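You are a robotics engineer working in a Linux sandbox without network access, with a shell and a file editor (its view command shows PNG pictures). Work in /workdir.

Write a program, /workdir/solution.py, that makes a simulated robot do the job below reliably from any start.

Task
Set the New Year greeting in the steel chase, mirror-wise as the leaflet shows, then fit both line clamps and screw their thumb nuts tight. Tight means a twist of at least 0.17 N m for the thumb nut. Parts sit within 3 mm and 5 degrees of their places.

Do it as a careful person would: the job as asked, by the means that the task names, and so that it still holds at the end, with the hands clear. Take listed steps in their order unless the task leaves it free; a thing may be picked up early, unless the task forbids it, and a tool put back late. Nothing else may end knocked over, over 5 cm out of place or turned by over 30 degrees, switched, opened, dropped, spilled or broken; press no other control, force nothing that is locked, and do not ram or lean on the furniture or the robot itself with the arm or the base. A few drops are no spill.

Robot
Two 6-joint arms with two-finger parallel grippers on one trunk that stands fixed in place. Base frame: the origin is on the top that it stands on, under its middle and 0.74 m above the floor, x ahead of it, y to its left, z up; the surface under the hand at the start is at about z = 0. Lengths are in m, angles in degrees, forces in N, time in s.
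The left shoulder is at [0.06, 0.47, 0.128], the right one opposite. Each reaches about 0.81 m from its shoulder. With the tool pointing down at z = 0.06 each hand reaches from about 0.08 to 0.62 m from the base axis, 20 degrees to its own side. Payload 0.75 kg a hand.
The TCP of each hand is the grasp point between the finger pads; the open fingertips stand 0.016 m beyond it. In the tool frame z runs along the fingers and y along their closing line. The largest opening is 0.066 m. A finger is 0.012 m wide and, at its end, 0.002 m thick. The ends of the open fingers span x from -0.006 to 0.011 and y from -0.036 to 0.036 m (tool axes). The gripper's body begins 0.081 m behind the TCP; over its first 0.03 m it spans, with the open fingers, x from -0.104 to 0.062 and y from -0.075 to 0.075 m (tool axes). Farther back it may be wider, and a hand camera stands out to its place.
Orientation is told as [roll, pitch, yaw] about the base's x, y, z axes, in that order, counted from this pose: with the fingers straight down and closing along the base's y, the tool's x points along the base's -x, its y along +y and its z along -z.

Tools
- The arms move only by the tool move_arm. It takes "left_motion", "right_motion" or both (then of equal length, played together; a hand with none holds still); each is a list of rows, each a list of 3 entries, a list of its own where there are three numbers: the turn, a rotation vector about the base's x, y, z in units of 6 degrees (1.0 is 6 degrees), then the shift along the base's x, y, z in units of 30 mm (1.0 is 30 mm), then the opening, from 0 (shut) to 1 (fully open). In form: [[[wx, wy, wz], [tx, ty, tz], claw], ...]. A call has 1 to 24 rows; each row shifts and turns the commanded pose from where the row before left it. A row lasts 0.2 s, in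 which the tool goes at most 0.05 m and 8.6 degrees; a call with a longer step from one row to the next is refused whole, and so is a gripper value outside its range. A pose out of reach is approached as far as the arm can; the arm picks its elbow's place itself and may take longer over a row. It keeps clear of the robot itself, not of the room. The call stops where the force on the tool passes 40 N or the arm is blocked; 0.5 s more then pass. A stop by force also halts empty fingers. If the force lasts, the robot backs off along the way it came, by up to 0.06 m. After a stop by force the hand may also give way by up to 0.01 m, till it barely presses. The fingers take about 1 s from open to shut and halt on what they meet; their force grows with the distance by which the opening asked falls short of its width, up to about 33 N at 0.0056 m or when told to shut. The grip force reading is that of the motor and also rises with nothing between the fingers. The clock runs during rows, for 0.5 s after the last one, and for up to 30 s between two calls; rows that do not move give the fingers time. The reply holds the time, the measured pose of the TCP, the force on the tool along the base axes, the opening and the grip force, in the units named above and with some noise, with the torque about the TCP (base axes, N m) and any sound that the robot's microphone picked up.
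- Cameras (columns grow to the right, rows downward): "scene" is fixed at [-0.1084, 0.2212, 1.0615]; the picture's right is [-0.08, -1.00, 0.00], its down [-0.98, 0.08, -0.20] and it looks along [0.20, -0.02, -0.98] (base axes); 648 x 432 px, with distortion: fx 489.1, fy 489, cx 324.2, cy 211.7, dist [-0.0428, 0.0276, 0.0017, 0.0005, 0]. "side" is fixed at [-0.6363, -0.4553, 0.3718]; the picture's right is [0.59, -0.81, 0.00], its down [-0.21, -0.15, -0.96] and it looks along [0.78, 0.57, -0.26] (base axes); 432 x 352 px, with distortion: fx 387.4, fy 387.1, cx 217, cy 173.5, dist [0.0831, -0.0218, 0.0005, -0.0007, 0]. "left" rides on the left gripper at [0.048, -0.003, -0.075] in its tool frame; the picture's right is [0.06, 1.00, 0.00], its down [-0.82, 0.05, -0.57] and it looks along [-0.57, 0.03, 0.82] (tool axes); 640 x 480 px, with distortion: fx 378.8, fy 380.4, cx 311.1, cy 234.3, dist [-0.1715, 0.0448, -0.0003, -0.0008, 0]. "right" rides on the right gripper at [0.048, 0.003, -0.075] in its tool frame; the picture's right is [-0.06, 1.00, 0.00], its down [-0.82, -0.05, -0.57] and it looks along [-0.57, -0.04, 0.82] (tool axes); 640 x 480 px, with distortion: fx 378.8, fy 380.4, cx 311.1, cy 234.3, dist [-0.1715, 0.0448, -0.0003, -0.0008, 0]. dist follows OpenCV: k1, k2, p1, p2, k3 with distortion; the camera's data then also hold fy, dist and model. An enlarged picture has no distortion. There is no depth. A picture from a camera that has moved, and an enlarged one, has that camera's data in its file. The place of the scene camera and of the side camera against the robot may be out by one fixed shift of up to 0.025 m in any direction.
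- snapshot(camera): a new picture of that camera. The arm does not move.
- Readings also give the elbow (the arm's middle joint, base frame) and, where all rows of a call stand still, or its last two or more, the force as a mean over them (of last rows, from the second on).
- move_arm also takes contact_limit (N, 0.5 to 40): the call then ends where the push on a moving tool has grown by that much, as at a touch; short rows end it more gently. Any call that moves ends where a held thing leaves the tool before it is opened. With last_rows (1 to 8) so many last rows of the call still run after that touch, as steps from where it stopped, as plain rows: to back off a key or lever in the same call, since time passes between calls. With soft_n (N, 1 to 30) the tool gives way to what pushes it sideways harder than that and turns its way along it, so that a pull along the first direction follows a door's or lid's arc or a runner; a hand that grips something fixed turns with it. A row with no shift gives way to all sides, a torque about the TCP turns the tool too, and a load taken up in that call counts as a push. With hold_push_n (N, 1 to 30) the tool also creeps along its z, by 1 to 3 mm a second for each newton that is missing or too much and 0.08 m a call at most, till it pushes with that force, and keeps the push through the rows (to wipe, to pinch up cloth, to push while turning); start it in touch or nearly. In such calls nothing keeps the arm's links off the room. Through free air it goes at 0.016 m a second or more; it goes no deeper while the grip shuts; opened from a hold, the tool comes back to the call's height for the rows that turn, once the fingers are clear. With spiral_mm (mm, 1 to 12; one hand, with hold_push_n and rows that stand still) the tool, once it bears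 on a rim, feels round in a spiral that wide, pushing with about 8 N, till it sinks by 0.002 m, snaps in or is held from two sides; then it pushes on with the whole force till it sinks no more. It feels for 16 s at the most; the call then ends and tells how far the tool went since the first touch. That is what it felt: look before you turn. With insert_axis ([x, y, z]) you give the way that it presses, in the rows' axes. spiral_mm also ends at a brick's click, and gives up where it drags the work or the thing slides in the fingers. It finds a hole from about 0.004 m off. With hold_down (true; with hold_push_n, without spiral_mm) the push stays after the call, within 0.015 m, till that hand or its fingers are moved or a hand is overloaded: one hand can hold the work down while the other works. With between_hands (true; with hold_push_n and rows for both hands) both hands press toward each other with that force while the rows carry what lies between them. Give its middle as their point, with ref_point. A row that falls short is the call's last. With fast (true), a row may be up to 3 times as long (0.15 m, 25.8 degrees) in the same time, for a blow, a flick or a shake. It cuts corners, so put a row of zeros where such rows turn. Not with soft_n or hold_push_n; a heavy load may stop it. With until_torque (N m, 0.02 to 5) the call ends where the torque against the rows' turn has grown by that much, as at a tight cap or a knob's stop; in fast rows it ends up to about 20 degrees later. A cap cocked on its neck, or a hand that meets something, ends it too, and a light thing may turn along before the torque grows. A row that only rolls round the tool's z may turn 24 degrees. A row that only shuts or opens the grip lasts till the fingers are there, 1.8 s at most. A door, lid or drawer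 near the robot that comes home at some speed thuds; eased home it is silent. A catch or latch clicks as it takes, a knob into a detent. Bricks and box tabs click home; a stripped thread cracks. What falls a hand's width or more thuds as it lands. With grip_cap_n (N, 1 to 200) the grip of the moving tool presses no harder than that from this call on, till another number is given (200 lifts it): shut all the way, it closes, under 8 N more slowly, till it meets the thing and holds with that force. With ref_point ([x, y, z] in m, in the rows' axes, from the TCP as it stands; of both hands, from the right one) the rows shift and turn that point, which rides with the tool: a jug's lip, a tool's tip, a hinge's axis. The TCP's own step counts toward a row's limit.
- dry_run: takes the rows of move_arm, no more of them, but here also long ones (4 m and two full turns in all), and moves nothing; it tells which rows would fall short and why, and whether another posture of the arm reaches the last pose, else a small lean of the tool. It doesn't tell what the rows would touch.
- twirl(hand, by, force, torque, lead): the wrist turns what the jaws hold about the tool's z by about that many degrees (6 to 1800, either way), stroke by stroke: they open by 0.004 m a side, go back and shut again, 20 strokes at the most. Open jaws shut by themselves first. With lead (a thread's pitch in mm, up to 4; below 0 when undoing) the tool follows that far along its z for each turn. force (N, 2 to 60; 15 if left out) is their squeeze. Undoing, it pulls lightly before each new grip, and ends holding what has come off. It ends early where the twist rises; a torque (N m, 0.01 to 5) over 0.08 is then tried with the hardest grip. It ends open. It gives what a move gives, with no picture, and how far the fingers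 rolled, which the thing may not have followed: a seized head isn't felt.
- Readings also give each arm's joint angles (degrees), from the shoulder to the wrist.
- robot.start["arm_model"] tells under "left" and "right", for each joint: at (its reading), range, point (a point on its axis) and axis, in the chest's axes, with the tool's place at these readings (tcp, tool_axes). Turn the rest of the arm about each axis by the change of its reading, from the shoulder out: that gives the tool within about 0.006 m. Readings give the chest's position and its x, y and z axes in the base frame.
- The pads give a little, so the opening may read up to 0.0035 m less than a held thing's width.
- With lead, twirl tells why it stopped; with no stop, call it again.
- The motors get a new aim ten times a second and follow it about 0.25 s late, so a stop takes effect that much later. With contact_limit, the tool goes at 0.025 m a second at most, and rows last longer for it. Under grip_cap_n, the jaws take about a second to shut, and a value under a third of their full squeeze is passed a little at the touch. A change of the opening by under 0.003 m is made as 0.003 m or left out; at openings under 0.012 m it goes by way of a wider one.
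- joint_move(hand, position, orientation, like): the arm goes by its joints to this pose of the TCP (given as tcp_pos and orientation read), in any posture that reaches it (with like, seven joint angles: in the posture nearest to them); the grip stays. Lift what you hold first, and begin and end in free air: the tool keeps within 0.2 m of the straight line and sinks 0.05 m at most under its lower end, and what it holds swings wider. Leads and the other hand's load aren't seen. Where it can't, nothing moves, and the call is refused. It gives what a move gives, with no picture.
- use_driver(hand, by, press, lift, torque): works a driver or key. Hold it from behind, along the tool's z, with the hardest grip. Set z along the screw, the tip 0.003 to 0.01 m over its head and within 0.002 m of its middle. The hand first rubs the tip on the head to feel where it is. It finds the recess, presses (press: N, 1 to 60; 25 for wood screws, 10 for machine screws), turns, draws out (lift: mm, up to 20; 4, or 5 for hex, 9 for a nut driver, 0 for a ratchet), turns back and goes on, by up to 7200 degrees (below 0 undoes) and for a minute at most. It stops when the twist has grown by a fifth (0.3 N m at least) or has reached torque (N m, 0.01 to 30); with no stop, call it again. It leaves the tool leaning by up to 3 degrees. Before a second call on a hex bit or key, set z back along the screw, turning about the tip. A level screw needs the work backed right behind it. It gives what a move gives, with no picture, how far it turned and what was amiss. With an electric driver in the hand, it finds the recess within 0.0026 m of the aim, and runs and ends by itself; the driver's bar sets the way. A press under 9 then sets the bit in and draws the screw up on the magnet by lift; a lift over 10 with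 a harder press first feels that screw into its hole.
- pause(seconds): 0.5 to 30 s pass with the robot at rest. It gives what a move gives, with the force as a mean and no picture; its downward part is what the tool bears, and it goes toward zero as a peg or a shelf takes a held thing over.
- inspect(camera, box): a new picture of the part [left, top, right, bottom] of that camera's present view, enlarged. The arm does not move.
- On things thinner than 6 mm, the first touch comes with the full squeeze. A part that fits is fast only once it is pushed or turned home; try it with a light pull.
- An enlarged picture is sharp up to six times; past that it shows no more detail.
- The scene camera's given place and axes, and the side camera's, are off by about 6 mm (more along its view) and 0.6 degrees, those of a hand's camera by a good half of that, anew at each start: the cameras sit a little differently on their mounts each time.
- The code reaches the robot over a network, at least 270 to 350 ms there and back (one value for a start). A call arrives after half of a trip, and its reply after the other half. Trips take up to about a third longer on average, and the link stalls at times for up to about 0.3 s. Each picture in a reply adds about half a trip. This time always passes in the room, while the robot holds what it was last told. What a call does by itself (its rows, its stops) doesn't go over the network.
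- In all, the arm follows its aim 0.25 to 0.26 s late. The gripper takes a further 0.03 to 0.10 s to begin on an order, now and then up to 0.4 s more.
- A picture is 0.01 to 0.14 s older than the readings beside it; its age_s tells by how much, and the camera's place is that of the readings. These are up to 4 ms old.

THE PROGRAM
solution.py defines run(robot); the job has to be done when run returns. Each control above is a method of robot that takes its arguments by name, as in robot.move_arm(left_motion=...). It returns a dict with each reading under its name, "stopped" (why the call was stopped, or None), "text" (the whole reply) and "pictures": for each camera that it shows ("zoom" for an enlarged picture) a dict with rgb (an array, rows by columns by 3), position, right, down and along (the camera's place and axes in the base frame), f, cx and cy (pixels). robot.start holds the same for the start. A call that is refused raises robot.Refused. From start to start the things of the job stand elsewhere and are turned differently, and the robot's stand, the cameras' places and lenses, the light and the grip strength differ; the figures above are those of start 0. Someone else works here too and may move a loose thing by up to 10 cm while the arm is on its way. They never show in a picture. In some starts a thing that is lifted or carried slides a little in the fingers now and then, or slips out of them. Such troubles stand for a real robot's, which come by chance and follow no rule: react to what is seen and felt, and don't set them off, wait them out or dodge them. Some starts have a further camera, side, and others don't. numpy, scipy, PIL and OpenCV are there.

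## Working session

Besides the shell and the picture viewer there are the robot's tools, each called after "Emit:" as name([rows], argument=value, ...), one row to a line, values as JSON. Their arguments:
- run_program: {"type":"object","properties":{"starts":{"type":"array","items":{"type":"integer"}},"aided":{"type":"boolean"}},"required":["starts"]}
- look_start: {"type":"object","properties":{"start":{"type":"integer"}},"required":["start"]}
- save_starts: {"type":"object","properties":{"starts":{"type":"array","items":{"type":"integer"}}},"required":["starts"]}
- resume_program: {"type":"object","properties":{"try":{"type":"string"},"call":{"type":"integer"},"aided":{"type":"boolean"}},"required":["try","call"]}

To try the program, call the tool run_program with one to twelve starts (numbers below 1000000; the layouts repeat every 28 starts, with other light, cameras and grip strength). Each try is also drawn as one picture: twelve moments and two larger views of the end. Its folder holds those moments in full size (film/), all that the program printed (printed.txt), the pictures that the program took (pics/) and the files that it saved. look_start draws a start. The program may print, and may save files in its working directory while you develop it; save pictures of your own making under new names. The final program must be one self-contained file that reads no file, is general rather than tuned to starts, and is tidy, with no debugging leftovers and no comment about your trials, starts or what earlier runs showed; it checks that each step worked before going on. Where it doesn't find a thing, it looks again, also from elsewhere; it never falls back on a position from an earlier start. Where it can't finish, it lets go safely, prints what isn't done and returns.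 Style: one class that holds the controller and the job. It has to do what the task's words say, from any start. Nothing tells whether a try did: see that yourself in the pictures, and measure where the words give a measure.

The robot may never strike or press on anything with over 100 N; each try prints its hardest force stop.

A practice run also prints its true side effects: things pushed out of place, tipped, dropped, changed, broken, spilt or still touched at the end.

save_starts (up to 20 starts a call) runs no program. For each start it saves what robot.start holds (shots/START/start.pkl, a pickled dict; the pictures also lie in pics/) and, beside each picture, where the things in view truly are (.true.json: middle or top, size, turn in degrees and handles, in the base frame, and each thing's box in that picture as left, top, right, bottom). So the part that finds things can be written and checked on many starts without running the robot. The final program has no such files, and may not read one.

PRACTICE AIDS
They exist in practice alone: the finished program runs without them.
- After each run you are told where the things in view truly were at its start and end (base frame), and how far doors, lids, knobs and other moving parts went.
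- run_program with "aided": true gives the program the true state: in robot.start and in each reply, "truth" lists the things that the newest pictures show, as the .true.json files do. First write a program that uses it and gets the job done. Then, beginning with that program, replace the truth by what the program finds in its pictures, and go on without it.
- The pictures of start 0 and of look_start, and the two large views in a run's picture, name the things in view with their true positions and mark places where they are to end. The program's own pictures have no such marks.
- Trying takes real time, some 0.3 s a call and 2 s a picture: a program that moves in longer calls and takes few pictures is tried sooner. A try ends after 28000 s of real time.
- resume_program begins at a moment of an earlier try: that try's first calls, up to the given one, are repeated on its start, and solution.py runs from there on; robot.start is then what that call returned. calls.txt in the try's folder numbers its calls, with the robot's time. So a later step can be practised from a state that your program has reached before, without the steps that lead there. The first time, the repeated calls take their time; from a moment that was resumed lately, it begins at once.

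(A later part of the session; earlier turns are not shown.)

```bash
cd /workdir; ls; ls runs | tail -20; wc src/*.py; cat src/a_head.py
```

```text
__pycache__
dev
pics
runs
shots
solution.py
src
start0
tmp
029_start10
029_start11
029_start20
029_start21
029_start25
029_start26
029_start3
029_start37
029_start38
029_start9
030_start9
031_start9
032_start12
032_start13
032_start14
032_start15
032_start2
032_start5
032_start7
032_start8
  309  1917 13775 src/a_head.py
  597  3760 33928 src/b_core.py
  724  4395 39333 src/c_job.py
    2     3    44 src/d_run.py
 1632 10075 87080 total
"""Set "HAPPY 2027" mirror-wise in the chase, fit both line clamps and tighten their nuts.

Lengths are in millimetres and poses are 4x4 matrices. A thing's frame lies in the middle of its
foot, x along the line of type and y toward the head of the letter.

One Kalman filter holds the joint offsets of both arms, the seats of the hand cameras and the poses
of all things. It is fed by fitting known outlines to the edges in the hand cameras' pictures.
"""
import re
from contextlib import suppress
from itertools import product
from types import SimpleNamespace as Record

import cv2
import numpy as np
from scipy.linalg import block_diag
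from scipy.spatial.transform import Rotation

# The two lines, each from the closed end of its slot; `way` is the side of that end along x.
LINES = (Record(y=21.0, way=1, kinds=("space", "H", "A", "P", "P", "Y", "space")),
         Record(y=-21.0, way=-1, kinds=("star", "7", "2", "0", "2", "star")))
NUT_TORQUE = 0.17

CHASE_TOP, SLOT_FLOOR, SLOT_HALF, SLOT_END, SLOT_BACK = 16.0, 8.0, 9.5, 51.0, 97.0
STUD_X, STUD_TOP, PITCH = 86.0, 29.0, 1.0
NUT_START, NUT_SEAT = 26.5, 20.0
FELT, DEPTH, RELIEF, CLAMP_HOLE = 7.0, 17.7, 2.2, 12.3
SIZES = {"chase": (210.0, 92.0, CHASE_TOP), "space": (9.8, DEPTH, 19.0),
         "clamp": (45.5, DEPTH, 12.0), "nut": (24.6, 24.6, 8.0)}
WIDTHS = {"H": 17.0, "A": 17.5, "P": 14.3, "Y": 16.2, "star": 22.8, "2": 13.6, "0": 13.9,
          "7": 12.9, "6": 14.7, "R": 15.2, "V": 18.0}
SIZES.update({kind: (width, DEPTH, 23.0) for kind, width in WIDTHS.items()})
PIECES = [kind for kind in SIZES if kind != "chase"]
REPEATS = {"H": 180, "0": 180, "space": 180, "nut": 10}  # degrees after which a piece looks the same
GRIP_DEPTHS = {"space": 9.0, "clamp": 6.0, "nut": 6.0, **dict.fromkeys(WIDTHS, 11.0)}

# Outlines of the raised, mirrored faces; the face lies to the left, and "/" begins a counter.
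GLYPHS = {
    "H": "-7.1,7.2 -7.1,-7.2 -3.5,-7.2 -3.5,-1 3.5,-1 3.5,-7.2 7.1,-7.2 7.1,7.2 3.5,7.2 3.5,1.5 "
         "-3.5,1.5 -3.5,7.2",
    "A": "-1.9,7.2 -7.35,-7.2 -4.25,-7.2 -2.8,-3.5 2.8,-3.5 4.25,-7.2 7.35,-7.2 1.9,7.2 / "
         "0,4.9 2.1,-1.2 -2.1,-1.2",
    "P": "-4.3,6.2 -5.3,5.1 -5.8,3.4 -5.7,1.4 -4.9,-.4 -3.6,-1.5 -2,-2.1 2.75,-2.1 2.75,-7.2 "
         "5.75,-7.2 5.75,7.2 -1.5,7.2 -3.1,6.9 / "
         "2.75,4.8 2.75,.2 -1,.2 -2.2,.8 -2.8,2.1 -2.7,3.6 -2,4.4 -.8,4.8",
    "Y": "-6.75,7.2 -1.55,-1.3 -1.55,-7.2 1.55,-7.2 1.55,-1.3 6.75,7.2 3.55,7.2 0,1.2 -3.55,7.2",
    "star": "-7.55,1.8 -3.15,-1.8 -4.7,-7.15 0,-4.05 4.7,-7.15 3.15,-1.8 7.55,1.8 1.95,2 0,7.2 "
            "-1.95,2",
    "2": "-3.4,6.5 -4.5,5.5 -5.1,4.2 -5,1.8 -3.7,-.1 .4,-3.2 1.7,-4.8 -5.35,-4.8 -5.35,-7.2 "
         "5.35,-7.2 5.35,-5.2 4.5,-3.7 2.4,-1.6 -1.2,1.4 -2.1,3 -1.7,4.2 -.4,4.9 1.3,4.6 2.2,3 "
         "5.25,3.1 4.7,5.1 3.2,6.6 1.3,7.2 -1.6,7.1",
    "0": "0,7.25 -2.6,6.75 -4.25,5.5 -5.2,3.5 -5.6,0 -5.2,-3.5 -4.15,-5.5 -2.5,-6.75 0,-7.25 "
         "2.5,-6.75 4.15,-5.5 5.2,-3.5 5.6,0 5.2,3.5 4.25,5.5 2.6,6.75 / "
         "0,5.1 1.3,4.7 2.05,3.4 2.35,0 2.05,-3.4 1.3,-4.6 0,-5 -1.3,-4.6 -2.05,-3.4 -2.35,0 "
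         "-2.05,3.4 -1.3,4.7",
    "7": "-5.05,7.2 -5.05,4.9 -2.7,1.2 -1.3,-1.6 -.45,-4.2 -.15,-7.2 2.85,-7.2 2.6,-4.4 1.75,-1.7 "
         ".55,.6 -2.25,4.85 5.05,4.85 5.05,7.2",
    "6": "-2.2,7 -4.4,6 -5.4,4 -2.4,3.6 -1.2,4.9 .9,4.8 2.3,3.2 2.6,.7 -.2,2 -3.8,1.4 -5.7,-.8 "
         "-5.8,-3.8 -3.8,-6.4 -.6,-7.2 3.2,-6.4 5.5,-3.4 5.9,1.4 4.4,5.2 1.6,7 / "
         "-.8,-.1 1.5,-.4 2.4,-2.2 1.8,-4.2 0,-5 -2,-4.2 -2.5,-2",
    "R": "-3.9,6.4 -5.2,4.7 -5.5,2.1 -4.6,.2 -2.6,-1.2 -6.1,-7.2 -3.1,-7.2 .1,-1.7 3.25,-1.7 "
         "3.25,-7.2 6.1,-7.2 6.1,7.2 -1.3,7.2 / -2.5,3.8 -1.1,4.8 3.25,4.8 3.25,.6 -1.3,.6 -2.7,2.1",
    "V": "-7.6,7.2 -1.75,-7.2 1.75,-7.2 7.6,7.2 4.1,7.2 0,-4.6 -4.1,7.2",
}

# What grows toward the inside of an outline, as a mix of red, green and blue; "any" has no sign.
COLOURS = {"light": (.58, .58, .58), "dark": (-.58, -.58, -.58), "red": (1, -.5, -.5),
           "steel": (-.5, -.5, 1), "blue": (-1, 0, 1), "green": (-1, 1, 0), "any": (0, 0, 0)}

# The gripper, in the tool frame. Finger edges: outer, tip, tip and back, for a shut +y finger.
FULL_OPENING, WRIST = 66.0, 200.0
TIP = np.array([3.5, 0.0, 15.3])
FINGER_EDGES = (((14.2, 15.7, -14), (8.7, 1.6, 15.5)), ((9.5, 0, 15.37), (-1, -.11, 15.2)),
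                ((-1, -.11, 15.2), (-11.9, 2.96, -14)))
FINGER_COVER = ((11, -1, 17), (-2, -1, 17), (-26, 4, -40), (-15, 60, -45), (14, 75, -30),
                (17, 22, -22), (11, 3, 17))
FINGER_HULL = ((-3, 15.3, 4), (4, 15.3, 4), (11, 15.3, 4), (-7, 0, 6), (12, 0, 8), (-13, -15, 10), (15, -15, 16),
               (-22, -30, 16), (22, -30, 22), (-30, -45, 25), (30, -45, 25))  # x, z and thickness
BODY = np.array([(x, y, -81) for x in (-104, 62, -90, 48) for y in range(-75, 76, 10)]
                + [(65, y, -63) for y in range(-20, 21, 10)], float)
DOWN = np.diag([-1.0, 1.0, -1.0, 1.0])
JOINTS = [0, 1, 3, 4, 5, 6]
DEGREE = np.pi / 180
CARRY, HIGH = 75.0, 130.0

# Degrees by which each joint's command has to lead it against gravity and against friction, with the
# wrist 400 mm from the shoulder, and what is added to that for each 150 mm more.
SAG = np.array([(0, 0), (-1.2, -.6), (-.2, .1), (0, 0), (-.05, -.1), (0, 0)])
FRICTION = np.array([(.13, 0), (1, .24), (.4, 0), (.02, 0), (.22, 0), (.1, 0)])

# The points of the table that a survey may have to look at.
GRID = np.mgrid[-140:660:20, -560:580:20]
TABLE = GRID.reshape(2, -1).T.astype(float)


def shift(x=0.0, y=0.0, z=0.0):
    pose = np.eye(4)
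    pose[:3, 3] = x, y, z
    return pose


def step_pose(step):
    """The pose that a shift and a rotation vector stand for."""
    pose = shift(*step[:3])
    pose[:3, :3] = cv2.Rodrigues(np.array(step[3:], float))[0]
    return pose


def pose_step(pose):
    return np.r_[pose[:3, 3], Rotation.from_matrix(pose[:3, :3]).as_rotvec()]


def turn(axis, degrees):
    return step_pose(np.eye(6)[3 + "xyz".index(axis)] * degrees * DEGREE)


def frame(axes, position):
    """A pose from three roughly square axes and a position."""
    left, _, right = np.linalg.svd(np.array(axes, float).T)
    pose = shift(*position)
    pose[:3, :3] = left @ right
    return pose


def invert(pose):
    return np.linalg.inv(pose)


def apply(pose, points):
    return np.asarray(points, float) @ pose[:3, :3].T + pose[:3, 3]


def adjoint(pose):
    axes = pose[:3, :3]
    return np.block([[axes, np.cross(pose[:3, 3], axes.T).T], [np.zeros((3, 3)), axes]])


def difference(pose, other):
    """The shift and the turn about base axes that lead from `other` to `pose`."""
    return np.r_[pose[:3, 3] - other[:3, 3], pose_step(pose @ invert(other))[3:]]


def displaced(pose, step):
    moved = step_pose(np.r_[0, 0, 0, step[3:]]) @ pose
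    moved[:3, 3] = pose[:3, 3] + step[:3]
    return moved


def bearing(vector):
    return np.degrees(np.arctan2(vector[1], vector[0]))


def wrap(degrees):
    return (degrees + 180) % 360 - 180


def distances(points, others):
    """How far each of `points` lies from the nearest of `others`, seen from above."""
    others = np.reshape(others, (-1, 2))
    return np.linalg.norm(np.asarray(points)[..., None, :2] - others, axis=-1).min(-1, initial=1000)


def hand_pose(heading, tilt, tip=TIP):
    """The tool's pose with its tip at the origin; a tilt leans it back, toward its camera."""
    return turn("z", heading) @ turn("y", -tilt) @ DOWN @ shift(*np.negative(tip))


def spread(shifts, degrees):
    return np.r_[np.broadcast_to(shifts, 3), np.broadcast_to(degrees, 3) * DEGREE]


def rectangle(x0, x1, y0, y1):
    return np.array([(x0, y0), (x1, y0), (x1, y1), (x0, y1)], float)


def circle(x, radius):
    angles = np.arange(24) * np.pi / 12
    return np.c_[x + radius * np.cos(angles), radius * np.sin(angles)]


def box_corners(size):
    foot = rectangle(-size[0] / 2, size[0] / 2, -size[1] / 2, size[1] / 2)
    return np.r_[np.c_[foot, np.zeros(4)], np.c_[foot, np.full(4, size[2])]]


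def outline(polygon, z, colour, spacing, weight=1.0, near=1.0):
    """Edge samples round a polygon: point, tangent, colour, weight, and weight on the near side."""
    samples = []
    for start, end in zip(polygon, np.roll(polygon, -1, 0)):
        length = np.linalg.norm(end - start)
        count = max(1, round(length / spacing))
        for part in (np.arange(count) + .5) / count:
            samples.append([*(start + part * (end - start)), z, *((end - start) / length), 0,
                            *COLOURS[colour], weight, weight * near])
    return samples


def make_shape(samples, size):
    samples = np.array(samples)
    return Record(points=samples[:, :3], tangents=samples[:, 3:6], colours=samples[:, 6:9],
                  weights=samples[:, 9], near=samples[:, 10], size=np.array(size))


def glyph_loops(kind):
    return [np.array([corner.split(",") for corner in loop.split()], float) for loop in GLYPHS[kind].split("/")]


def glyph_picture(kind, offset, half, cell):
    fine = np.zeros((4 * (2 * half + 1),) * 2, np.float32)
    loops = [((loop + offset) / cell + half) * 4 + 1.5 for loop in glyph_loops(kind)]
    cv2.fillPoly(fine, [np.round(loop).astype(np.int32) for loop in loops], 1)
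    return cv2.GaussianBlur(cv2.resize(fine, None, fx=.25, fy=.25, interpolation=cv2.INTER_AREA), (0, 0), 1)


def shape_of(kind):
    """The edges by which a thing is known, all in the plane of its top."""
    width, depth, top = SIZES[kind]
    rim = rectangle(-width / 2, width / 2, -depth / 2, depth / 2)
    if kind == "chase":
        samples = outline(rim, top, "steel", 3)
        samples += outline(rectangle(-90, 90, -42.55, -36.5), top, "red", 3)
        for line in LINES:
            ends = sorted((line.way * SLOT_END, -line.way * SLOT_BACK))
            slot = rectangle(*ends, line.y - SLOT_HALF, line.y + SLOT_HALF)
            samples += outline(slot, top, "any", 3, .2)
    elif kind == "clamp":
        samples = outline(rim, top, "blue", 1.5, near=0) + outline(rim, top, "any", 3, .3)
        samples += outline(circle(CLAMP_HOLE, 3.7)[::-1], top, "light", 1, near=.4)
    elif kind == "nut":
        samples = outline(circle(0, width / 2 - .3), top, "any", 1.5, .5)
        samples += outline(circle(0, 3.3), top, "any", 1, 1.5)
    elif kind == "space":
        samples = outline(rim - .15 * np.sign(rim), top, "any", 1)
    else:
        samples = []
        for polygon in glyph_loops(kind):
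            samples += outline(polygon, top, "light", 1.2, near=.15)
        samples += outline(rim, top - RELIEF, "any", 2, .3, near=.3)
    return make_shape(samples, SIZES[kind])


def finger_shape(opening):
    """The edges of both fingertips as the hand's camera sees them against the table."""
    samples = []
    for side in (-1, 1):
        for edge in FINGER_EDGES:
            start, end = (np.array(edge) + (0, opening / 2, 0)) * (1, side, 1)
            tangent = side * (end - start) / np.linalg.norm(end - start)
            samples += [[*(start + part * (end - start)), *tangent, *COLOURS["dark"], 1, 1]
                        for part in np.linspace(.12, .88, 10)]
    return make_shape(samples, (0, 0, 0))


def project(picture, points):
    """Pixels of points that are given in the camera's frame."""
    depth = np.maximum(points[..., 2], 1.0)
    x, y = points[..., 0] / depth, points[..., 1] / depth
    k1, k2, p1, p2, k3 = picture.dist
    r2 = np.minimum(x * x + y * y, 2.0)
    gain = 1 + r2 * (k1 + r2 * (k2 + r2 * k3))
    return np.stack([x * gain + 2 * p1 * x * y + p2 * (r2 + 2 * x * x),
                     y * gain + p1 * (r2 + 2 * y * y) + 2 * p2 * x * y], -1) * picture.focal + picture.centre


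def sample(image, pixels, outside=None):
    grid = pixels.reshape(len(pixels), -1, 2).astype(np.float32)
    border = cv2.BORDER_REPLICATE if outside is None else cv2.BORDER_CONSTANT
    values = cv2.remap(image, grid, None, cv2.INTER_LINEAR, borderMode=border, borderValue=outside or 0)
    return values.reshape(pixels.shape[:-1] + image.shape[2:])


def cover(mask, pixels):
    cv2.fillPoly(mask, [np.round(np.clip(pixels, -3000, 3000)).astype(np.int32)], 0)


def is_felt(colours):
    red, green, blue = np.moveaxis(colours, -1, 0)
    return (green > 1.15 * red + 1) & (green > 1.02 * blue)


def has_colour(kind, colours):
    """Which colours are those of a kind of piece: blue, brass, or a grey that is cooler than the table."""
    red, green, blue = np.moveaxis(colours + 12, -1, 0)
    if kind == "clamp":
        return (blue > 1.4 * red) & (blue > 1.1 * green)
    if kind in GLYPHS:
        return (blue < .62 * green) & (red > .95 * green)
    table = (red > .95 * green) & (blue < .9 * red) & (blue > .65 * red)
    warmth = np.median((blue / red)[table]) if table.mean() > .1 else .8
    return (blue > 1.1 * warmth * red) & (blue < 1.3 * red) & ~is_felt(colours) & (green > 45)


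def job_steps():
    """All types, then the clamps, then the nuts, each with its place in the chase."""
    types, clamps, nuts = [], [], []
    for number, line in enumerate(LINES, 1):
        edge, before = SLOT_END, None
        for kind in line.kinds:
            edge -= SIZES[kind][0] + .2
            place = shift(line.way * (edge + SIZES[kind][0] / 2), line.y, SLOT_FLOOR)
            types.append(Record(kind=kind, line=line, number=number, place=place, before=before, thing=None))
            before = types[-1]
        stud = shift(-line.way * STUD_X, line.y) @ turn("z", 90 + 90 * line.way)
        for steps, kind, place in ((clamps, "clamp", stud @ shift(-CLAMP_HOLE, 0, SLOT_FLOOR)),
                                   (nuts, "nut", stud @ shift(z=NUT_START))):
            steps.append(Record(kind=kind, line=line, number=number, place=place, before=before, thing=None))
    return types + clamps + nuts
```

```bash
cd /workdir; cat src/b_core.py
```

```text
class Typesetter:
    """The controller and the job."""

    class Setback(Exception):
        """A step did not work out; it may be tried again after a new look."""

    class Blocked(Setback):
        """The robot's own body or a joint's end kept the arm from its way."""

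    def __init__(self, robot):
        self.robot = robot
        self.shapes = {kind: shape_of(kind) for kind in SIZES}
        self.covariance = np.zeros((0, 0))
        self.unknowns = []
        self.things = []
        self.chase = self.new_thing("chase", np.eye(4), spread(1, 1))
        self.steps = job_steps()
        self.done = 0
        self.felt = np.zeros(len(TABLE), bool)
        self.area = np.zeros((0, 2))
        self.vacated, self.last_seen = [], []
        self.fumbled = np.zeros(3)
        self.arms = [self.new_arm("left", 1), self.new_arm("right", -1)]
        self.take_readings(robot.start)
        for arm in self.arms:
            arm.aim = arm.goal = arm.reading
            arm.mount = invert(arm.reading) @ self.as_picture(robot.start["pictures"][arm.name]).place

    # ------------------------------------------------------------------ estimation

    def unknown(self, value, sigma):
        """Add six numbers to the filter: joint offsets, or the error of a pose."""
        count = len(self.covariance)
        self.covariance = block_diag(self.covariance, np.diag(sigma ** 2))
        self.unknowns.append(Record(value=value, rows=slice(count, count + 6)))
        return self.unknowns[-1]

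    def fade(self, unknown, keep, sigma):
        """Keep that share of what is known about an unknown and let the rest lapse to `sigma`."""
        self.covariance[unknown.rows] *= keep
        self.covariance[:, unknown.rows] *= keep
        self.covariance[unknown.rows, unknown.rows] += (1 - keep ** 2) * np.diag(sigma ** 2)

    def loosen(self, thing, sigma):
        """Allow for a thing's having shifted by about `sigma`."""
        self.covariance[thing.pose.rows, thing.pose.rows] += np.diag(sigma ** 2)

    def restart(self, thing, pose, sigma, carrier=None):
        """A thing is now at `pose`: in the base frame, or in that of the arm or the chase that carries it."""
        thing.pose.value, thing.carrier = pose, carrier
        self.fade(thing.pose, 0, sigma)

    def new_thing(self, kind, pose, sigma, size=None):
        thing = Record(kind=kind, size=np.array(size or SIZES[kind]), pose=self.unknown(pose, sigma), carrier=None,
                       origin=pose, misses=0, merit=1.0, on_felt=False)
        self.things.append(thing)
        return thing

    def new_arm(self, name, side):
        model = self.robot.start["arm_model"][name]
        chest = np.array(self.robot.start["chest position"])
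        axes = np.array(model["axis"])[JOINTS]
        points = (np.array(model["point"])[JOINTS] + chest) * 1000
        along, right = np.array([-.574, .0345 * side, .818]), np.array([.06 * side, .9982, 0])
        seat = frame([right, np.cross(along, right), along], (48, -2.4 * side, -75))
        return Record(name=name, side=side, shoulder=points[1], points=points,
                      axes=axes / np.linalg.norm(axes, axis=1, keepdims=True),
                      zero=np.radians(model["at"])[JOINTS],
                      home=frame(model["tool_axes"], (np.array(model["tcp"]) + chest) * 1000),
                      offsets=self.unknown(np.zeros(6), np.radians([.9, .5, .5, 2.5, 2.0, 2.5])),
                      seat=self.unknown(seat, spread(4, .25)),
                      play=self.unknown(np.eye(4), spread(.5, .15)),
                      reading=None, lag=np.zeros(6), claw=FULL_OPENING, parked=False, calibrated=False)

    @staticmethod
    def kinematics(arm, joints):
        """The tool's pose, and the twist of each joint in the base frame."""
        pose, twists = np.eye(4), []
        for axis, point, angle in zip(arm.axes, arm.points, joints - arm.zero):
            direction = pose[:3, :3] @ axis
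            twists.append(np.r_[np.cross(apply(pose, point), direction), direction])
            pose = pose @ shift(*point) @ step_pose(np.r_[0, 0, 0, axis * angle]) @ shift(*-point)
        return pose @ arm.home, np.array(twists).T

    def joints_for(self, arm, pose):
        azimuth = bearing(pose[:3, 3] - arm.shoulder)
        roll = wrap(bearing(-pose[:3, 0]) - azimuth)
        joints = np.radians([-arm.side * azimuth, 20, 90, 0, 70, arm.side * roll])
        scale = spread(1, 1 / DEGREE * WRIST)
        for _ in range(12):
            reached, twists = self.kinematics(arm, joints)
            slope = scale[:, None] * (adjoint(shift(*-reached[:3, 3])) @ twists)
            error = scale * difference(pose, reached)
            joints = joints + np.clip(np.linalg.solve(slope.T @ slope + 200 * np.eye(6), slope.T @ error), -.4, .4)
            if np.abs(error).max() < .5:
                break
        return joints

    def bend(self, arm, joints, by):
        """What turning the joints a little farther does to the tool's pose."""
        return self.kinematics(arm, joints + by)[0] @ invert(self.kinematics(arm, joints)[0])

    def tool(self, arm):
        """Where the tool truly is, as far as is known."""
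        return self.bend(arm, arm.joints, arm.offsets.value) @ arm.reading @ arm.play.value

    def where(self, thing):
        if thing.carrier is None:
            return thing.pose.value
        return (self.where(self.chase) if thing.carrier is self.chase else self.tool(thing.carrier)) @ thing.pose.value

    def top(self, thing):
        return self.where(thing)[2, 3] + thing.size[2]

    def held(self, arm):
        return next((thing for thing in self.things if thing.carrier is arm), None)

    def loose(self):
        return [thing for thing in self.things if thing.carrier is None and thing is not self.chase]

    def in_chase(self, thing):
        return invert(self.where(self.chase)) @ self.where(thing)

    def over_chase(self, point):
        return (np.abs(apply(invert(self.where(self.chase)), (*point[:2], 0))[:2]) < self.chase.size[:2] / 2).all()

    def take_readings(self, reply):
        for arm in self.arms:
            reading = shift(*np.array(reply[arm.name + "_tcp_pos"]) * 1000)
            reading[:3, :3] = Rotation.from_euler("xyz", reply[arm.name + "_orientation"], True).as_matrix()
            reading = reading @ DOWN
            if arm.reading is not None:
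                moved = np.linalg.norm(difference(reading, arm.reading) * spread(1, 100 / DEGREE))
                keep = np.exp(-moved / 150)
                arm.play.value = step_pose(keep * pose_step(arm.play.value))
                self.fade(arm.play, keep, spread(.5, .15))
            arm.reading = reading
            arm.joints = np.radians(reply[arm.name + "_joint angles"])[JOINTS]
            arm.opening = reply[arm.name + "_opening"] * 1000

    def expect(self, arm, thing):
        """A thing's pose before the hand's camera, and its slope by the unknowns. None is the tool."""
        slope = np.zeros((6, len(self.covariance)))
        in_tool = np.eye(4)
        if thing:
            slope[:, thing.pose.rows] = np.eye(6)
            in_tool = thing.pose.value
        if thing and thing.carrier is self.chase:
            slope[:, self.chase.pose.rows] = adjoint(invert(thing.pose.value))
        if thing and thing.carrier is not arm:
            in_tool = invert(self.tool(arm)) @ self.where(thing)
            slope[:, arm.play.rows] = -adjoint(invert(in_tool))
            twists = self.kinematics(arm, arm.joints + arm.offsets.value)[1]
            slope[:, arm.offsets.rows] = -adjoint(invert(self.where(thing))) @ twists
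        seen = invert(arm.seat.value) @ in_tool
        slope[:, arm.seat.rows] = -adjoint(invert(seen))
        return seen, slope

    def learn(self, slope, prior, fit):
        """Take in a fit that moved an expected pose, which was uncertain by `prior`."""
        gain = self.covariance @ slope.T @ np.linalg.inv(prior)
        self.covariance -= gain @ (prior - fit.covariance) @ gain.T
        self.covariance = (self.covariance + self.covariance.T) / 2
        change = gain @ fit.step
        for unknown in self.unknowns:
            part = change[unknown.rows]
            unknown.value = unknown.value + part if unknown.value.ndim == 1 else unknown.value @ step_pose(part)

    # ------------------------------------------------------------------ seeing

    @staticmethod
    def as_picture(data, arm=None):
        image = cv2.GaussianBlur(data["rgb"].astype(np.float32), (0, 0), .7)
        return Record(image=image, clear=np.ones(image.shape[:2], np.float32), arm=arm,
                      focal=np.array([data["f"], data.get("fy", data["f"])]),
                      centre=np.array([data["cx"], data["cy"]]), dist=data.get("dist", (0,) * 5),
                      place=frame([data["right"], data["down"], data["along"]], np.array(data["position"]) * 1000))

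    def look(self, arm):
        picture = self.as_picture(self.robot.snapshot(camera=arm.name)["pictures"][arm.name], arm)
        arm.reading = picture.place @ invert(arm.mount)
        return picture

    def camera(self, picture):
        return self.tool(picture.arm) @ picture.arm.seat.value if picture.arm else picture.place

    def unhidden(self, picture, level=np.inf):
        """The part of a picture that neither the fingers nor pieces that stand out above `level` cover."""
        mask, arm = picture.clear.copy(), picture.arm
        if arm:
            for side in (-1, 1):
                finger = (np.array(FINGER_COVER) + (0, arm.opening / 2, 0)) * (1, side, 1)
                cover(mask, project(picture, apply(invert(arm.seat.value), finger)))
        for thing in self.things:
            if thing is not self.chase and self.top(thing) > level + 2.5:
                self.blank(picture, mask, self.where(thing), thing.size, level)
        return cv2.erode(mask, np.ones((3, 3)))

    def blank(self, picture, mask, pose, size, level=0.0):
        """Take out of a mask what a box covers with its part above `level`."""
        corners = apply(pose, box_corners(np.add(size, (1.5, 1.5, .5))))
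        corners[:, 2] = np.maximum(corners[:, 2], level)
        corners = apply(invert(self.camera(picture)), corners)
        if corners[:, 2].min() > 20:
            cover(mask, cv2.convexHull(project(picture, corners).astype(np.float32))[:, 0])

    @staticmethod
    def overhead(picture, mask, plane, half, cell):
        """A plane (given before the camera) as seen from straight above, and where it is seen."""
        steps = np.arange(-half, half + 1) * cell
        points = apply(plane, np.dstack([*np.meshgrid(steps, steps), np.zeros((len(steps),) * 2)]))
        pixels = project(picture, points)
        blur = .4 * cell * picture.focal[0] / np.linalg.norm(plane[:3, 3])
        image = cv2.GaussianBlur(picture.image, (0, 0), max(blur, .3))
        return sample(image, pixels), sample(mask, pixels, 0) * (points[..., 2] > 20)

    def search(self, picture, mask, seen, kind, reach, angles, cell):
        """Score a kind of thing at all shifts up to `reach` from `seen`; gives best scores and angles."""
        shape = self.shapes[kind]
        core = int(np.hypot(*shape.size[:2]) / 2 / cell) + 2
        image, clear = self.overhead(picture, mask, seen @ shift(z=shape.size[2]), int(reach / cell) + core, cell)
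        image = cv2.GaussianBlur(image, (0, 0), .7)
        slopes = (np.gradient(image, axis=1) + 1j * np.gradient(image, axis=0)) * clear[..., None]
        floor = 1.5 + .03 * image.mean(2)
        fields = []
        for colour in np.unique(shape.colours, axis=0):
            if colour.any():
                field = slopes @ colour / np.hypot(np.abs(slopes @ colour), floor)
            else:
                field = (slopes ** 2).sum(2) / ((np.abs(slopes) ** 2).sum(2) + floor ** 2)
            fields.append((np.dstack([field.real, field.imag]).astype(np.float32),
                           (shape.colours == colour).all(1), 1 if colour.any() else 2))
        scores = []
        for angle in angles:
            twist = np.exp(1j * angle * DEGREE)
            spots = (shape.points @ (1, 1j, 0)) * twist / cell + core * (1 + 1j)
            normals = (shape.tangents @ (1, 1j, 0)) * twist * 1j
            score = 0
            for field, chosen, power in fields:
                kernel = np.zeros((2 * core + 1,) * 2, complex)
                cells = np.round(spots.imag[chosen]).astype(int), np.round(spots.real[chosen]).astype(int)
                np.add.at(kernel, cells, normals[chosen] ** power * shape.weights[chosen])
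                score = score + cv2.matchTemplate(field, np.dstack([kernel.real, kernel.imag]).astype(np.float32),
                                                  cv2.TM_CCORR)
            scores.append(score / shape.weights.sum())
        return np.max(scores, 0), np.asarray(angles)[np.argmax(scores, 0)]

    @staticmethod
    def peaks(scores, angles, cell, count, apart=8.0):
        """The best places of a search, each as its score and its pose from where the search began."""
        scores, found = scores.copy(), []
        for _ in range(count):
            row, column = np.unravel_index(scores.argmax(), scores.shape)
            x, y = (np.array([column, row]) - len(scores) // 2) * cell
            found.append((scores[row, column], shift(x, y) @ turn("z", angles[row, column])))
            cv2.circle(scores, (int(column), int(row)), int(apart / cell), -1, -1)
        return found

    @staticmethod
    def edges(picture, mask, shape, seen, span):
        """For each sample of an outline, the nearest edge in the picture that has the right colours."""
        points = apply(seen, shape.points)
        pixels = project(picture, points)
        tangents = project(picture, apply(seen, shape.points + .1 * shape.tangents)) - pixels
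        tangents /= np.linalg.norm(tangents, axis=1, keepdims=True) + 1e-12
        normals = tangents[:, ::-1] * (1, -1)
        across, along = np.arange(-span - 1.5, span + 1.6, .5), np.linspace(-2.4, 2.4, 5)
        profiles = sample(picture.image, pixels[:, None, None] + across[:, None, None] * normals[:, None, None]
                          + along[:, None] * tangents[:, None, None]).mean(2)
        steps, across = profiles[:, 4:] - profiles[:, :-4], across[3:-3]
        rises = np.where(shape.colours.any(1)[:, None], np.einsum("nsc,nc->ns", steps, shape.colours),
                         np.linalg.norm(steps, axis=2))
        before, rise, after = rises[:, :-2], rises[:, 1:-1], rises[:, 2:]
        merit = np.where((rise >= before) & (rise >= after), rise * np.exp(-.5 * (across / span) ** 2), 0)
        best = np.arange(len(points)), merit.argmax(1)
        offsets = across[best[1]] + .25 * (before - after)[best] / np.minimum((before - 2 * rise + after)[best], -1e-6)
        eye = invert(seen)[:3, 3] - shape.points
        facing = np.cross(shape.tangents, eye)[:, 2] / np.linalg.norm(eye, axis=1)
        shown = (sample(mask, pixels[None], 0)[0] > .99) & (points[:, 2] > 20)
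< truncated lines 280-341 >
...s self.chase else .7
            seen = expected @ self.peaks(*self.search(picture, mask, expected, thing.kind, reach, angles, cell),
                                         cell, 1)[0][1]
            spans = (12, 8) + spans if thing is self.chase else spans
        # An outline that is a little too large or small passes for a nearer or farther thing.
        ray = np.r_[invert(expected)[:3, 3] - (0, 0, thing.size[2]), 0, 0, 0] * .3 / thing.size[:2].min()
        prior = slope @ self.covariance @ slope.T + np.outer(ray, ray) + np.diag(spread(.1, .05) ** 2)
        fit = self.fit(picture, mask, self.shapes[thing.kind], seen, expected, prior, spans)
        good = fit.share >= least and fit.shown > (.04 if thing is self.chase and reach < 10 else .15) and fit.surprise < 8
        if good and thing is not self.chase:
            good = self.likeness(picture, mask, thing.kind, fit.seen) > .6
        if good:
            self.learn(slope, prior, fit)
        return good

    def track_fingers(self, picture):
        """Measure how the camera sits on its hand by the fingertips in its picture."""
        expected, slope = self.expect(picture.arm, None)
        prior, shape = slope @ self.covariance @ slope.T, finger_shape(picture.arm.opening)
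        fits = [self.fit(picture, picture.clear, shape, shift(x, y) @ expected, expected, prior,
                         (18, 12, 8, 5, 3, 2)) for x in (-2, 2) for y in (-4, 0, 4)]
        fit = max(fits, key=lambda fit: fit.share)
        if fit.share > .8:
            self.learn(slope, prior, fit)
        return fit.share > .8

    def surfaces(self, picture, mask, pose, size):
        """The heights of what a box at about this pose may rest on: the felt, the chase or the table."""
        body = picture.clear.copy()
        self.blank(picture, body, pose, size)
        ring = (cv2.erode(body, np.ones((3, 3))) > cv2.erode(body, np.ones((19, 19)))) & (mask > 0)
        if is_felt(picture.image[ring]).sum() > .3 * ring.sum():
            return [FELT]
        return [SLOT_FLOOR, CHASE_TOP] if self.over_chase(pose[:2, 3]) else [0.0]

    def standing(self, picture, mask, kind, seen):
        """The upright pose of a fitted piece on what it stands on."""
        camera, top = self.camera(picture), SIZES[kind][2]
        pose = camera @ seen
        level = min(self.surfaces(picture, mask, pose, SIZES[kind]), key=lambda level: abs(level - pose[2, 3]))
        ray = apply(pose, (0, 0, top)) - camera[:3, 3]
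        foot = camera[:3, 3] + ray * (level + top - camera[2, 3]) / ray[2] - (0, 0, top)
        return shift(*foot) @ turn("z", bearing(pose[:3, 0]))

    def spot(self, picture, centre, reach):
        """The pieces that a picture shows within reach of a point of the table."""
        level = (SLOT_FLOOR + CHASE_TOP) / 2 if self.over_chase(centre) else FELT
        mask, origin = self.unhidden(picture), invert(self.camera(picture)) @ shift(*centre[:2], level)
        prior, finds = np.diag(spread((2, 2, 3), (1, 1, 6)) ** 2), []
        for kind in PIECES:
            scores = self.search(picture, mask, origin, kind, reach, range(0, REPEATS.get(kind, 360), 10), 1.0)
            for score, place in self.peaks(*scores, 1.0, 8):
                if score < .5:
                    break
                fit = self.fit(picture, mask, self.shapes[kind], origin @ place, origin @ place, prior, (4, 3, 2, 2))
                likeness = self.likeness(picture, mask, kind, fit.seen)
                if fit.shown > .85 and fit.share > (.85 if kind == "space" else .7) and likeness > .75:
                    pose = self.standing(picture, mask, kind, fit.seen)
                    finds.append(Record(kind=kind, merit=score * likeness ** 2 - .3 * (kind == "space"),
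                                        pose=pose, on_felt=np.isclose(pose[2, 3], FELT)))
        kept = []
        for find in sorted(finds, key=lambda find: -find.merit):
            if (distances(find.pose[:3, 3], [other.pose[:2, 3] for other in kept]) > 10
                    and find.merit > (.75 if find.kind == "nut" else .25)):
                kept.append(find)
        return kept

    def cross_edges(self, picture, plane, half, cell):
        """Where something lies on the chase: it breaks the pattern, which is the same all along."""
        chase, beside = self.where(self.chase), picture.clear.copy()
        self.blank(picture, beside, chase @ shift(z=CHASE_TOP), (200, 87, 0))
        mask = self.unhidden(picture, 0) * (1 - beside)
        for line in LINES:
            for x, y, size in ((SLOT_END, line.y, (3, 21, 8)), (-SLOT_BACK, line.y, (3, 21, 8)),
                               (-STUD_X, line.y, (9, 9, 23)), (90, -39.5, (3, 8, 8))):
                self.blank(picture, mask, chase @ shift(line.way * x, y, SLOT_FLOOR), size)
        image, clear = self.overhead(picture, mask, plane, half, cell)
        slopes = np.gradient(cv2.GaussianBlur(np.log(image + 12).mean(2), (0, 0), .5, sigmaY=1.5), axis=1)
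        marks = np.uint8(np.abs(slopes) > .04) & cv2.erode(np.uint8(clear > .99), np.ones((3, 5)))
        return cv2.morphologyEx(marks, cv2.MORPH_CLOSE, np.ones((3, int(22 / cell) | 1)), borderValue=0)

    def patches(self, picture, kind, centre, reach):
        """Sharp patches in the colour of a kind of piece that no known thing accounts for, as rectangles."""
        mask, chase, cell, grey = self.unhidden(picture, 0), self.where(self.chase), .5, kind in ("space", "nut")
        plane = shift(*centre[:2], 22) @ turn("z", bearing(chase[:3, 0]))
        view = invert(self.camera(picture)) @ plane, int(reach / cell), cell
        if grey:
            self.blank(picture, mask, chase, self.chase.size)
        image, clear = self.overhead(picture, mask, *view)
        marks = self.cross_edges(picture, *view) if grey else 0
        disc = cv2.getStructuringElement(cv2.MORPH_ELLIPSE, (13, 13))
        coloured = cv2.morphologyEx(np.uint8(has_colour(kind, image) & (clear > .99)) | marks, cv2.MORPH_OPEN, disc)
        contrast, found = cv2.morphologyEx(image, cv2.MORPH_GRADIENT, np.ones((5, 5))).max(2) + 15.0 * marks, []
        for contour in cv2.findContours(coloured, cv2.RETR_EXTERNAL, cv2.CHAIN_APPROX_NONE)[0]:
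            middle, sides, angle = cv2.minAreaRect(contour)
            sides, area = (np.array(sides) + 1) * cell, cv2.contourArea(contour) * cell ** 2
            fitting = area > max(100, .6 * sides.prod()) and sides.max() < 1.4 * np.linalg.norm(SIZES[kind])
            if fitting and np.median(contrast[contour[:, 0, 1], contour[:, 0, 0]]) > 14:
                pose = plane @ shift(*(np.array(middle) * cell - reach)) @ turn("z", angle + 90 * sides.argmax())
                found.append(Record(kind=kind, pose=pose, sides=np.sort(sides)[::-1]))
        return found

    # ------------------------------------------------------------------ moving

    def command_for(self, arm, goal, ways=np.zeros(6)):
        """What has to be commanded for the tool to come to `goal`, with each joint turning its way, 1 or -1."""
        reach = (distances(apply(goal, (0, 0, -WRIST)), arm.shoulder[:2]) - 400) / 150
        lead = arm.lag + (SAG + ways[:, None] * FRICTION) @ (1, reach) * DEGREE
        return self.bend(arm, self.joints_for(arm, goal), lead - arm.offsets.value) @ goal @ invert(arm.play.value)

    def joint_steps(self, arm, start, end):
        return self.joints_for(arm, end) - self.joints_for(arm, start)

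    @staticmethod
    def path(arm, start, end, pace):
        """Poses on the straight way from `start` to `end`, clear of the shoulder and within the wrist's range."""
        ends = np.array([start[:3, 3], end[:3, 3]]) - arm.shoulder
        azimuths, headings = bearing(ends.T), [bearing(-pose[:3, 0]) for pose in (start, end)]
        swing = np.diff(azimuths + wrap(headings - azimuths))[0]
        first, last = turn("z", -headings[0]) @ start, turn("z", -headings[1]) @ end
        lean, least = difference(last, first)[3:], np.hypot(*ends.T[:2]).min()
        count = max(np.linalg.norm(ends[1] - ends[0]) / pace, (abs(swing) + np.linalg.norm(lean) / DEGREE) / 8.3)
        poses = []
        for part in np.linspace(0, 1, int(count) + 2):
            out = ends[0] + part * (ends[1] - ends[0])
            out[:2] *= max(least / np.hypot(*out[:2]), 1)
            poses.append(turn("z", headings[0] + part * swing) @ step_pose(np.r_[0, 0, 0, part * lean]) @ first)
            poses[-1][:3, 3] = arm.shoulder + out
        return poses

    @staticmethod
    def row(arm, step):
        return [(step[3:] / DEGREE / 6).tolist(), (step[:3] / 30).tolist(), arm.claw / FULL_OPENING]

    def play(self, arm, poses, **options):
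        """Command poses, one a row; tells by the reply whether the stop that `options` ask for came."""
        rows = [self.row(arm, difference(after, before)) for before, after in zip([arm.aim] + poses, poses)]
        arm.aim, arm.parked = poses[-1], False
        for first in range(0, len(rows), 24):
            reply = self.robot.move_arm(**{arm.name + "_motion": rows[first:first + 24]}, **options)
            self.take_readings(reply)
            if reply["stopped"]:
                arm.aim, arm.goal = arm.reading, self.tool(arm)
                break
            if "out of reach" in reply["text"]:
                arm.aim, arm.goal = self.command_for(arm, self.tool(arm)), self.tool(arm)
                raise self.Blocked(f"the {arm.name} arm does not get there")
        if self.held(arm) and arm.opening < 6:
            raise self.Setback(f"the {self.held(arm).kind} slipped out")
        if reply["stopped"] and not (options and re.search("torque|sank", reply["stopped"])):
            raise self.Setback(reply["stopped"])
        return reply

    def move(self, arm, *goals, pace=15.0, rest=0):
        """Go through true tool poses, `pace` millimetres a row, and stand still for `rest` rows."""
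        poses, start = [arm.aim], self.tool(arm)
        for goal in goals:
            ways = np.clip(self.joint_steps(arm, start, goal) / (.15 * DEGREE), -1, 1)
            leg = self.path(arm, self.command_for(arm, arm.goal, ways), self.command_for(arm, goal, ways), pace)
            poses += self.path(arm, poses[-1], leg[1], 45)[1:] + leg[2:]
            arm.goal = start = goal
        return self.play(arm, poses[1:] + poses[-1:] * rest)

    def descend(self, arm, goal, heights):
        """Come down to `goal` through free air in stages, learning at each how far the joints still lag."""
        for height in heights:
            self.move(arm, shift(z=height) @ goal, pace=10)
            if np.linalg.norm((arm.goal - self.tool(arm))[:3, 3]) > 20:
                self.start_afresh(arm)
                raise self.Setback(f"the {arm.name} arm fell short")
            arm.lag = np.clip(arm.lag + .6 * self.joint_steps(arm, self.tool(arm), arm.goal), -.03, .03)

    def jump(self, arm, goal):
        """Go by the joints, which also tells for certain what the arm's command is."""
        aim = self.command_for(arm, goal)
        angles = Rotation.from_matrix((aim @ DOWN)[:3, :3]).as_euler("xyz", True)
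        like = np.insert(np.degrees(self.joints_for(arm, aim)), 2, 0)
        self.take_readings(self.robot.joint_move(hand=arm.name, position=(aim[:3, 3] / 1000).tolist(),
                                                 orientation=angles.tolist(), like=like.tolist()))
        arm.aim, arm.goal = aim, goal

    def grip(self, arm, opening):
        arm.claw = opening
        self.play(arm, [arm.aim])

    def rise(self, arm, height=CARRY):
        if arm.goal[2, 3] < height - 1:
            with suppress(self.Blocked):
                self.move(arm, shift(z=height - arm.goal[2, 3]) @ arm.goal)

    def cross(self, arm, goal):
        """Go straight to a pose in free air; where the robot itself is in the way, higher up and by the joints."""
        try:
            self.move(arm, goal, pace=28 if self.held(arm) else 36)
        except self.Blocked:
            self.rise(arm, HIGH)
            self.jump(arm, shift(z=max(HIGH - goal[2, 3], 0)) @ goal)
            self.move(arm, goal)

    def start_afresh(self, arm):
        """Go up into free air and there set the command, which has become uncertain."""
        self.rise(arm)
        self.jump(arm, arm.goal)

    def park(self, arm):
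        if not arm.parked:
            self.rise(arm, HIGH)
            self.cross(arm, shift(270, 440 * arm.side, 200) @ DOWN)
            self.jump(arm, arm.goal)
            arm.parked = True

    def make_room(self, arm):
        self.park(self.arms[arm is self.arms[0]])

    def travel(self, arm, goal):
        """Go to `goal`, or above it, at a height that clears everything on the table."""
        self.make_room(arm)
        self.rise(arm)
        self.cross(arm, shift(z=max(CARRY - goal[2, 3], 0)) @ goal)

    def strain(self, arm, goal):
        """How awkward it is for an arm to come down to a pose; infinite beyond the joints' ranges."""
        wrist = apply(goal, (0, 0, -WRIST)) + (0, 0, max(CARRY - goal[2, 3], 0)) - arm.shoulder
        roll, pitch = abs(wrap(bearing(-goal[:3, 0]) - bearing(goal[:3, 3] - arm.shoulder))), 70
        if np.linalg.norm(wrist) > 592:
            return np.inf
        if goal[2, 2] > -.95:
            pitch, roll = np.abs(np.degrees(self.joints_for(arm, goal)[4:]))
        if roll > 166:
            return np.inf
        overhang = max(self.outside(corner) for corner in apply(goal, BODY[[0, 15, 16, 31]]))
        return (max(np.linalg.norm(wrist) - 530, 0) / 20 + max(210 - np.hypot(*wrist[:2]), 0) / 40
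                + max(roll - 90, 0) / 60 + max(35 - pitch, 0) / 6 + max(overhang - 125, 0) / 15)

    def reaches(self, arm, *goals):
        """Ask the robot whether the arm gets down to these poses without meeting itself."""
        if max(self.strain(arm, goal) for goal in goals) == np.inf:
            return False
        self.make_room(arm)
        rows, start = [], arm.aim
        for goal in goals:
            for end in (self.command_for(arm, shift(z=height) @ goal) for height in (30, -4)):
                poses = self.path(arm, start, end, 1000)
                rows.append(self.row(arm, sum(map(difference, poses[1:], poses))))
                start = end
        short = re.search(r"short: row ([\d, ]+)", self.robot.dry_run(**{arm.name + "_motion": rows})["text"])
        return not short or all(int(row) % 2 for row in re.findall(r"\d+", short[1]))

    def best(self, options):
        """The cheapest of some options whose arm can take up all of its poses, or None."""
        options = list(options)
        for option in options:
            option.cost += sum(self.strain(option.arm, pose) for pose in option.poses) + .2 * option.arm.parked
        for option in sorted(options, key=lambda option: option.cost)[:24]:
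            if option.cost < 14 and self.reaches(option.arm, *option.poses):
                return option
        return None
```

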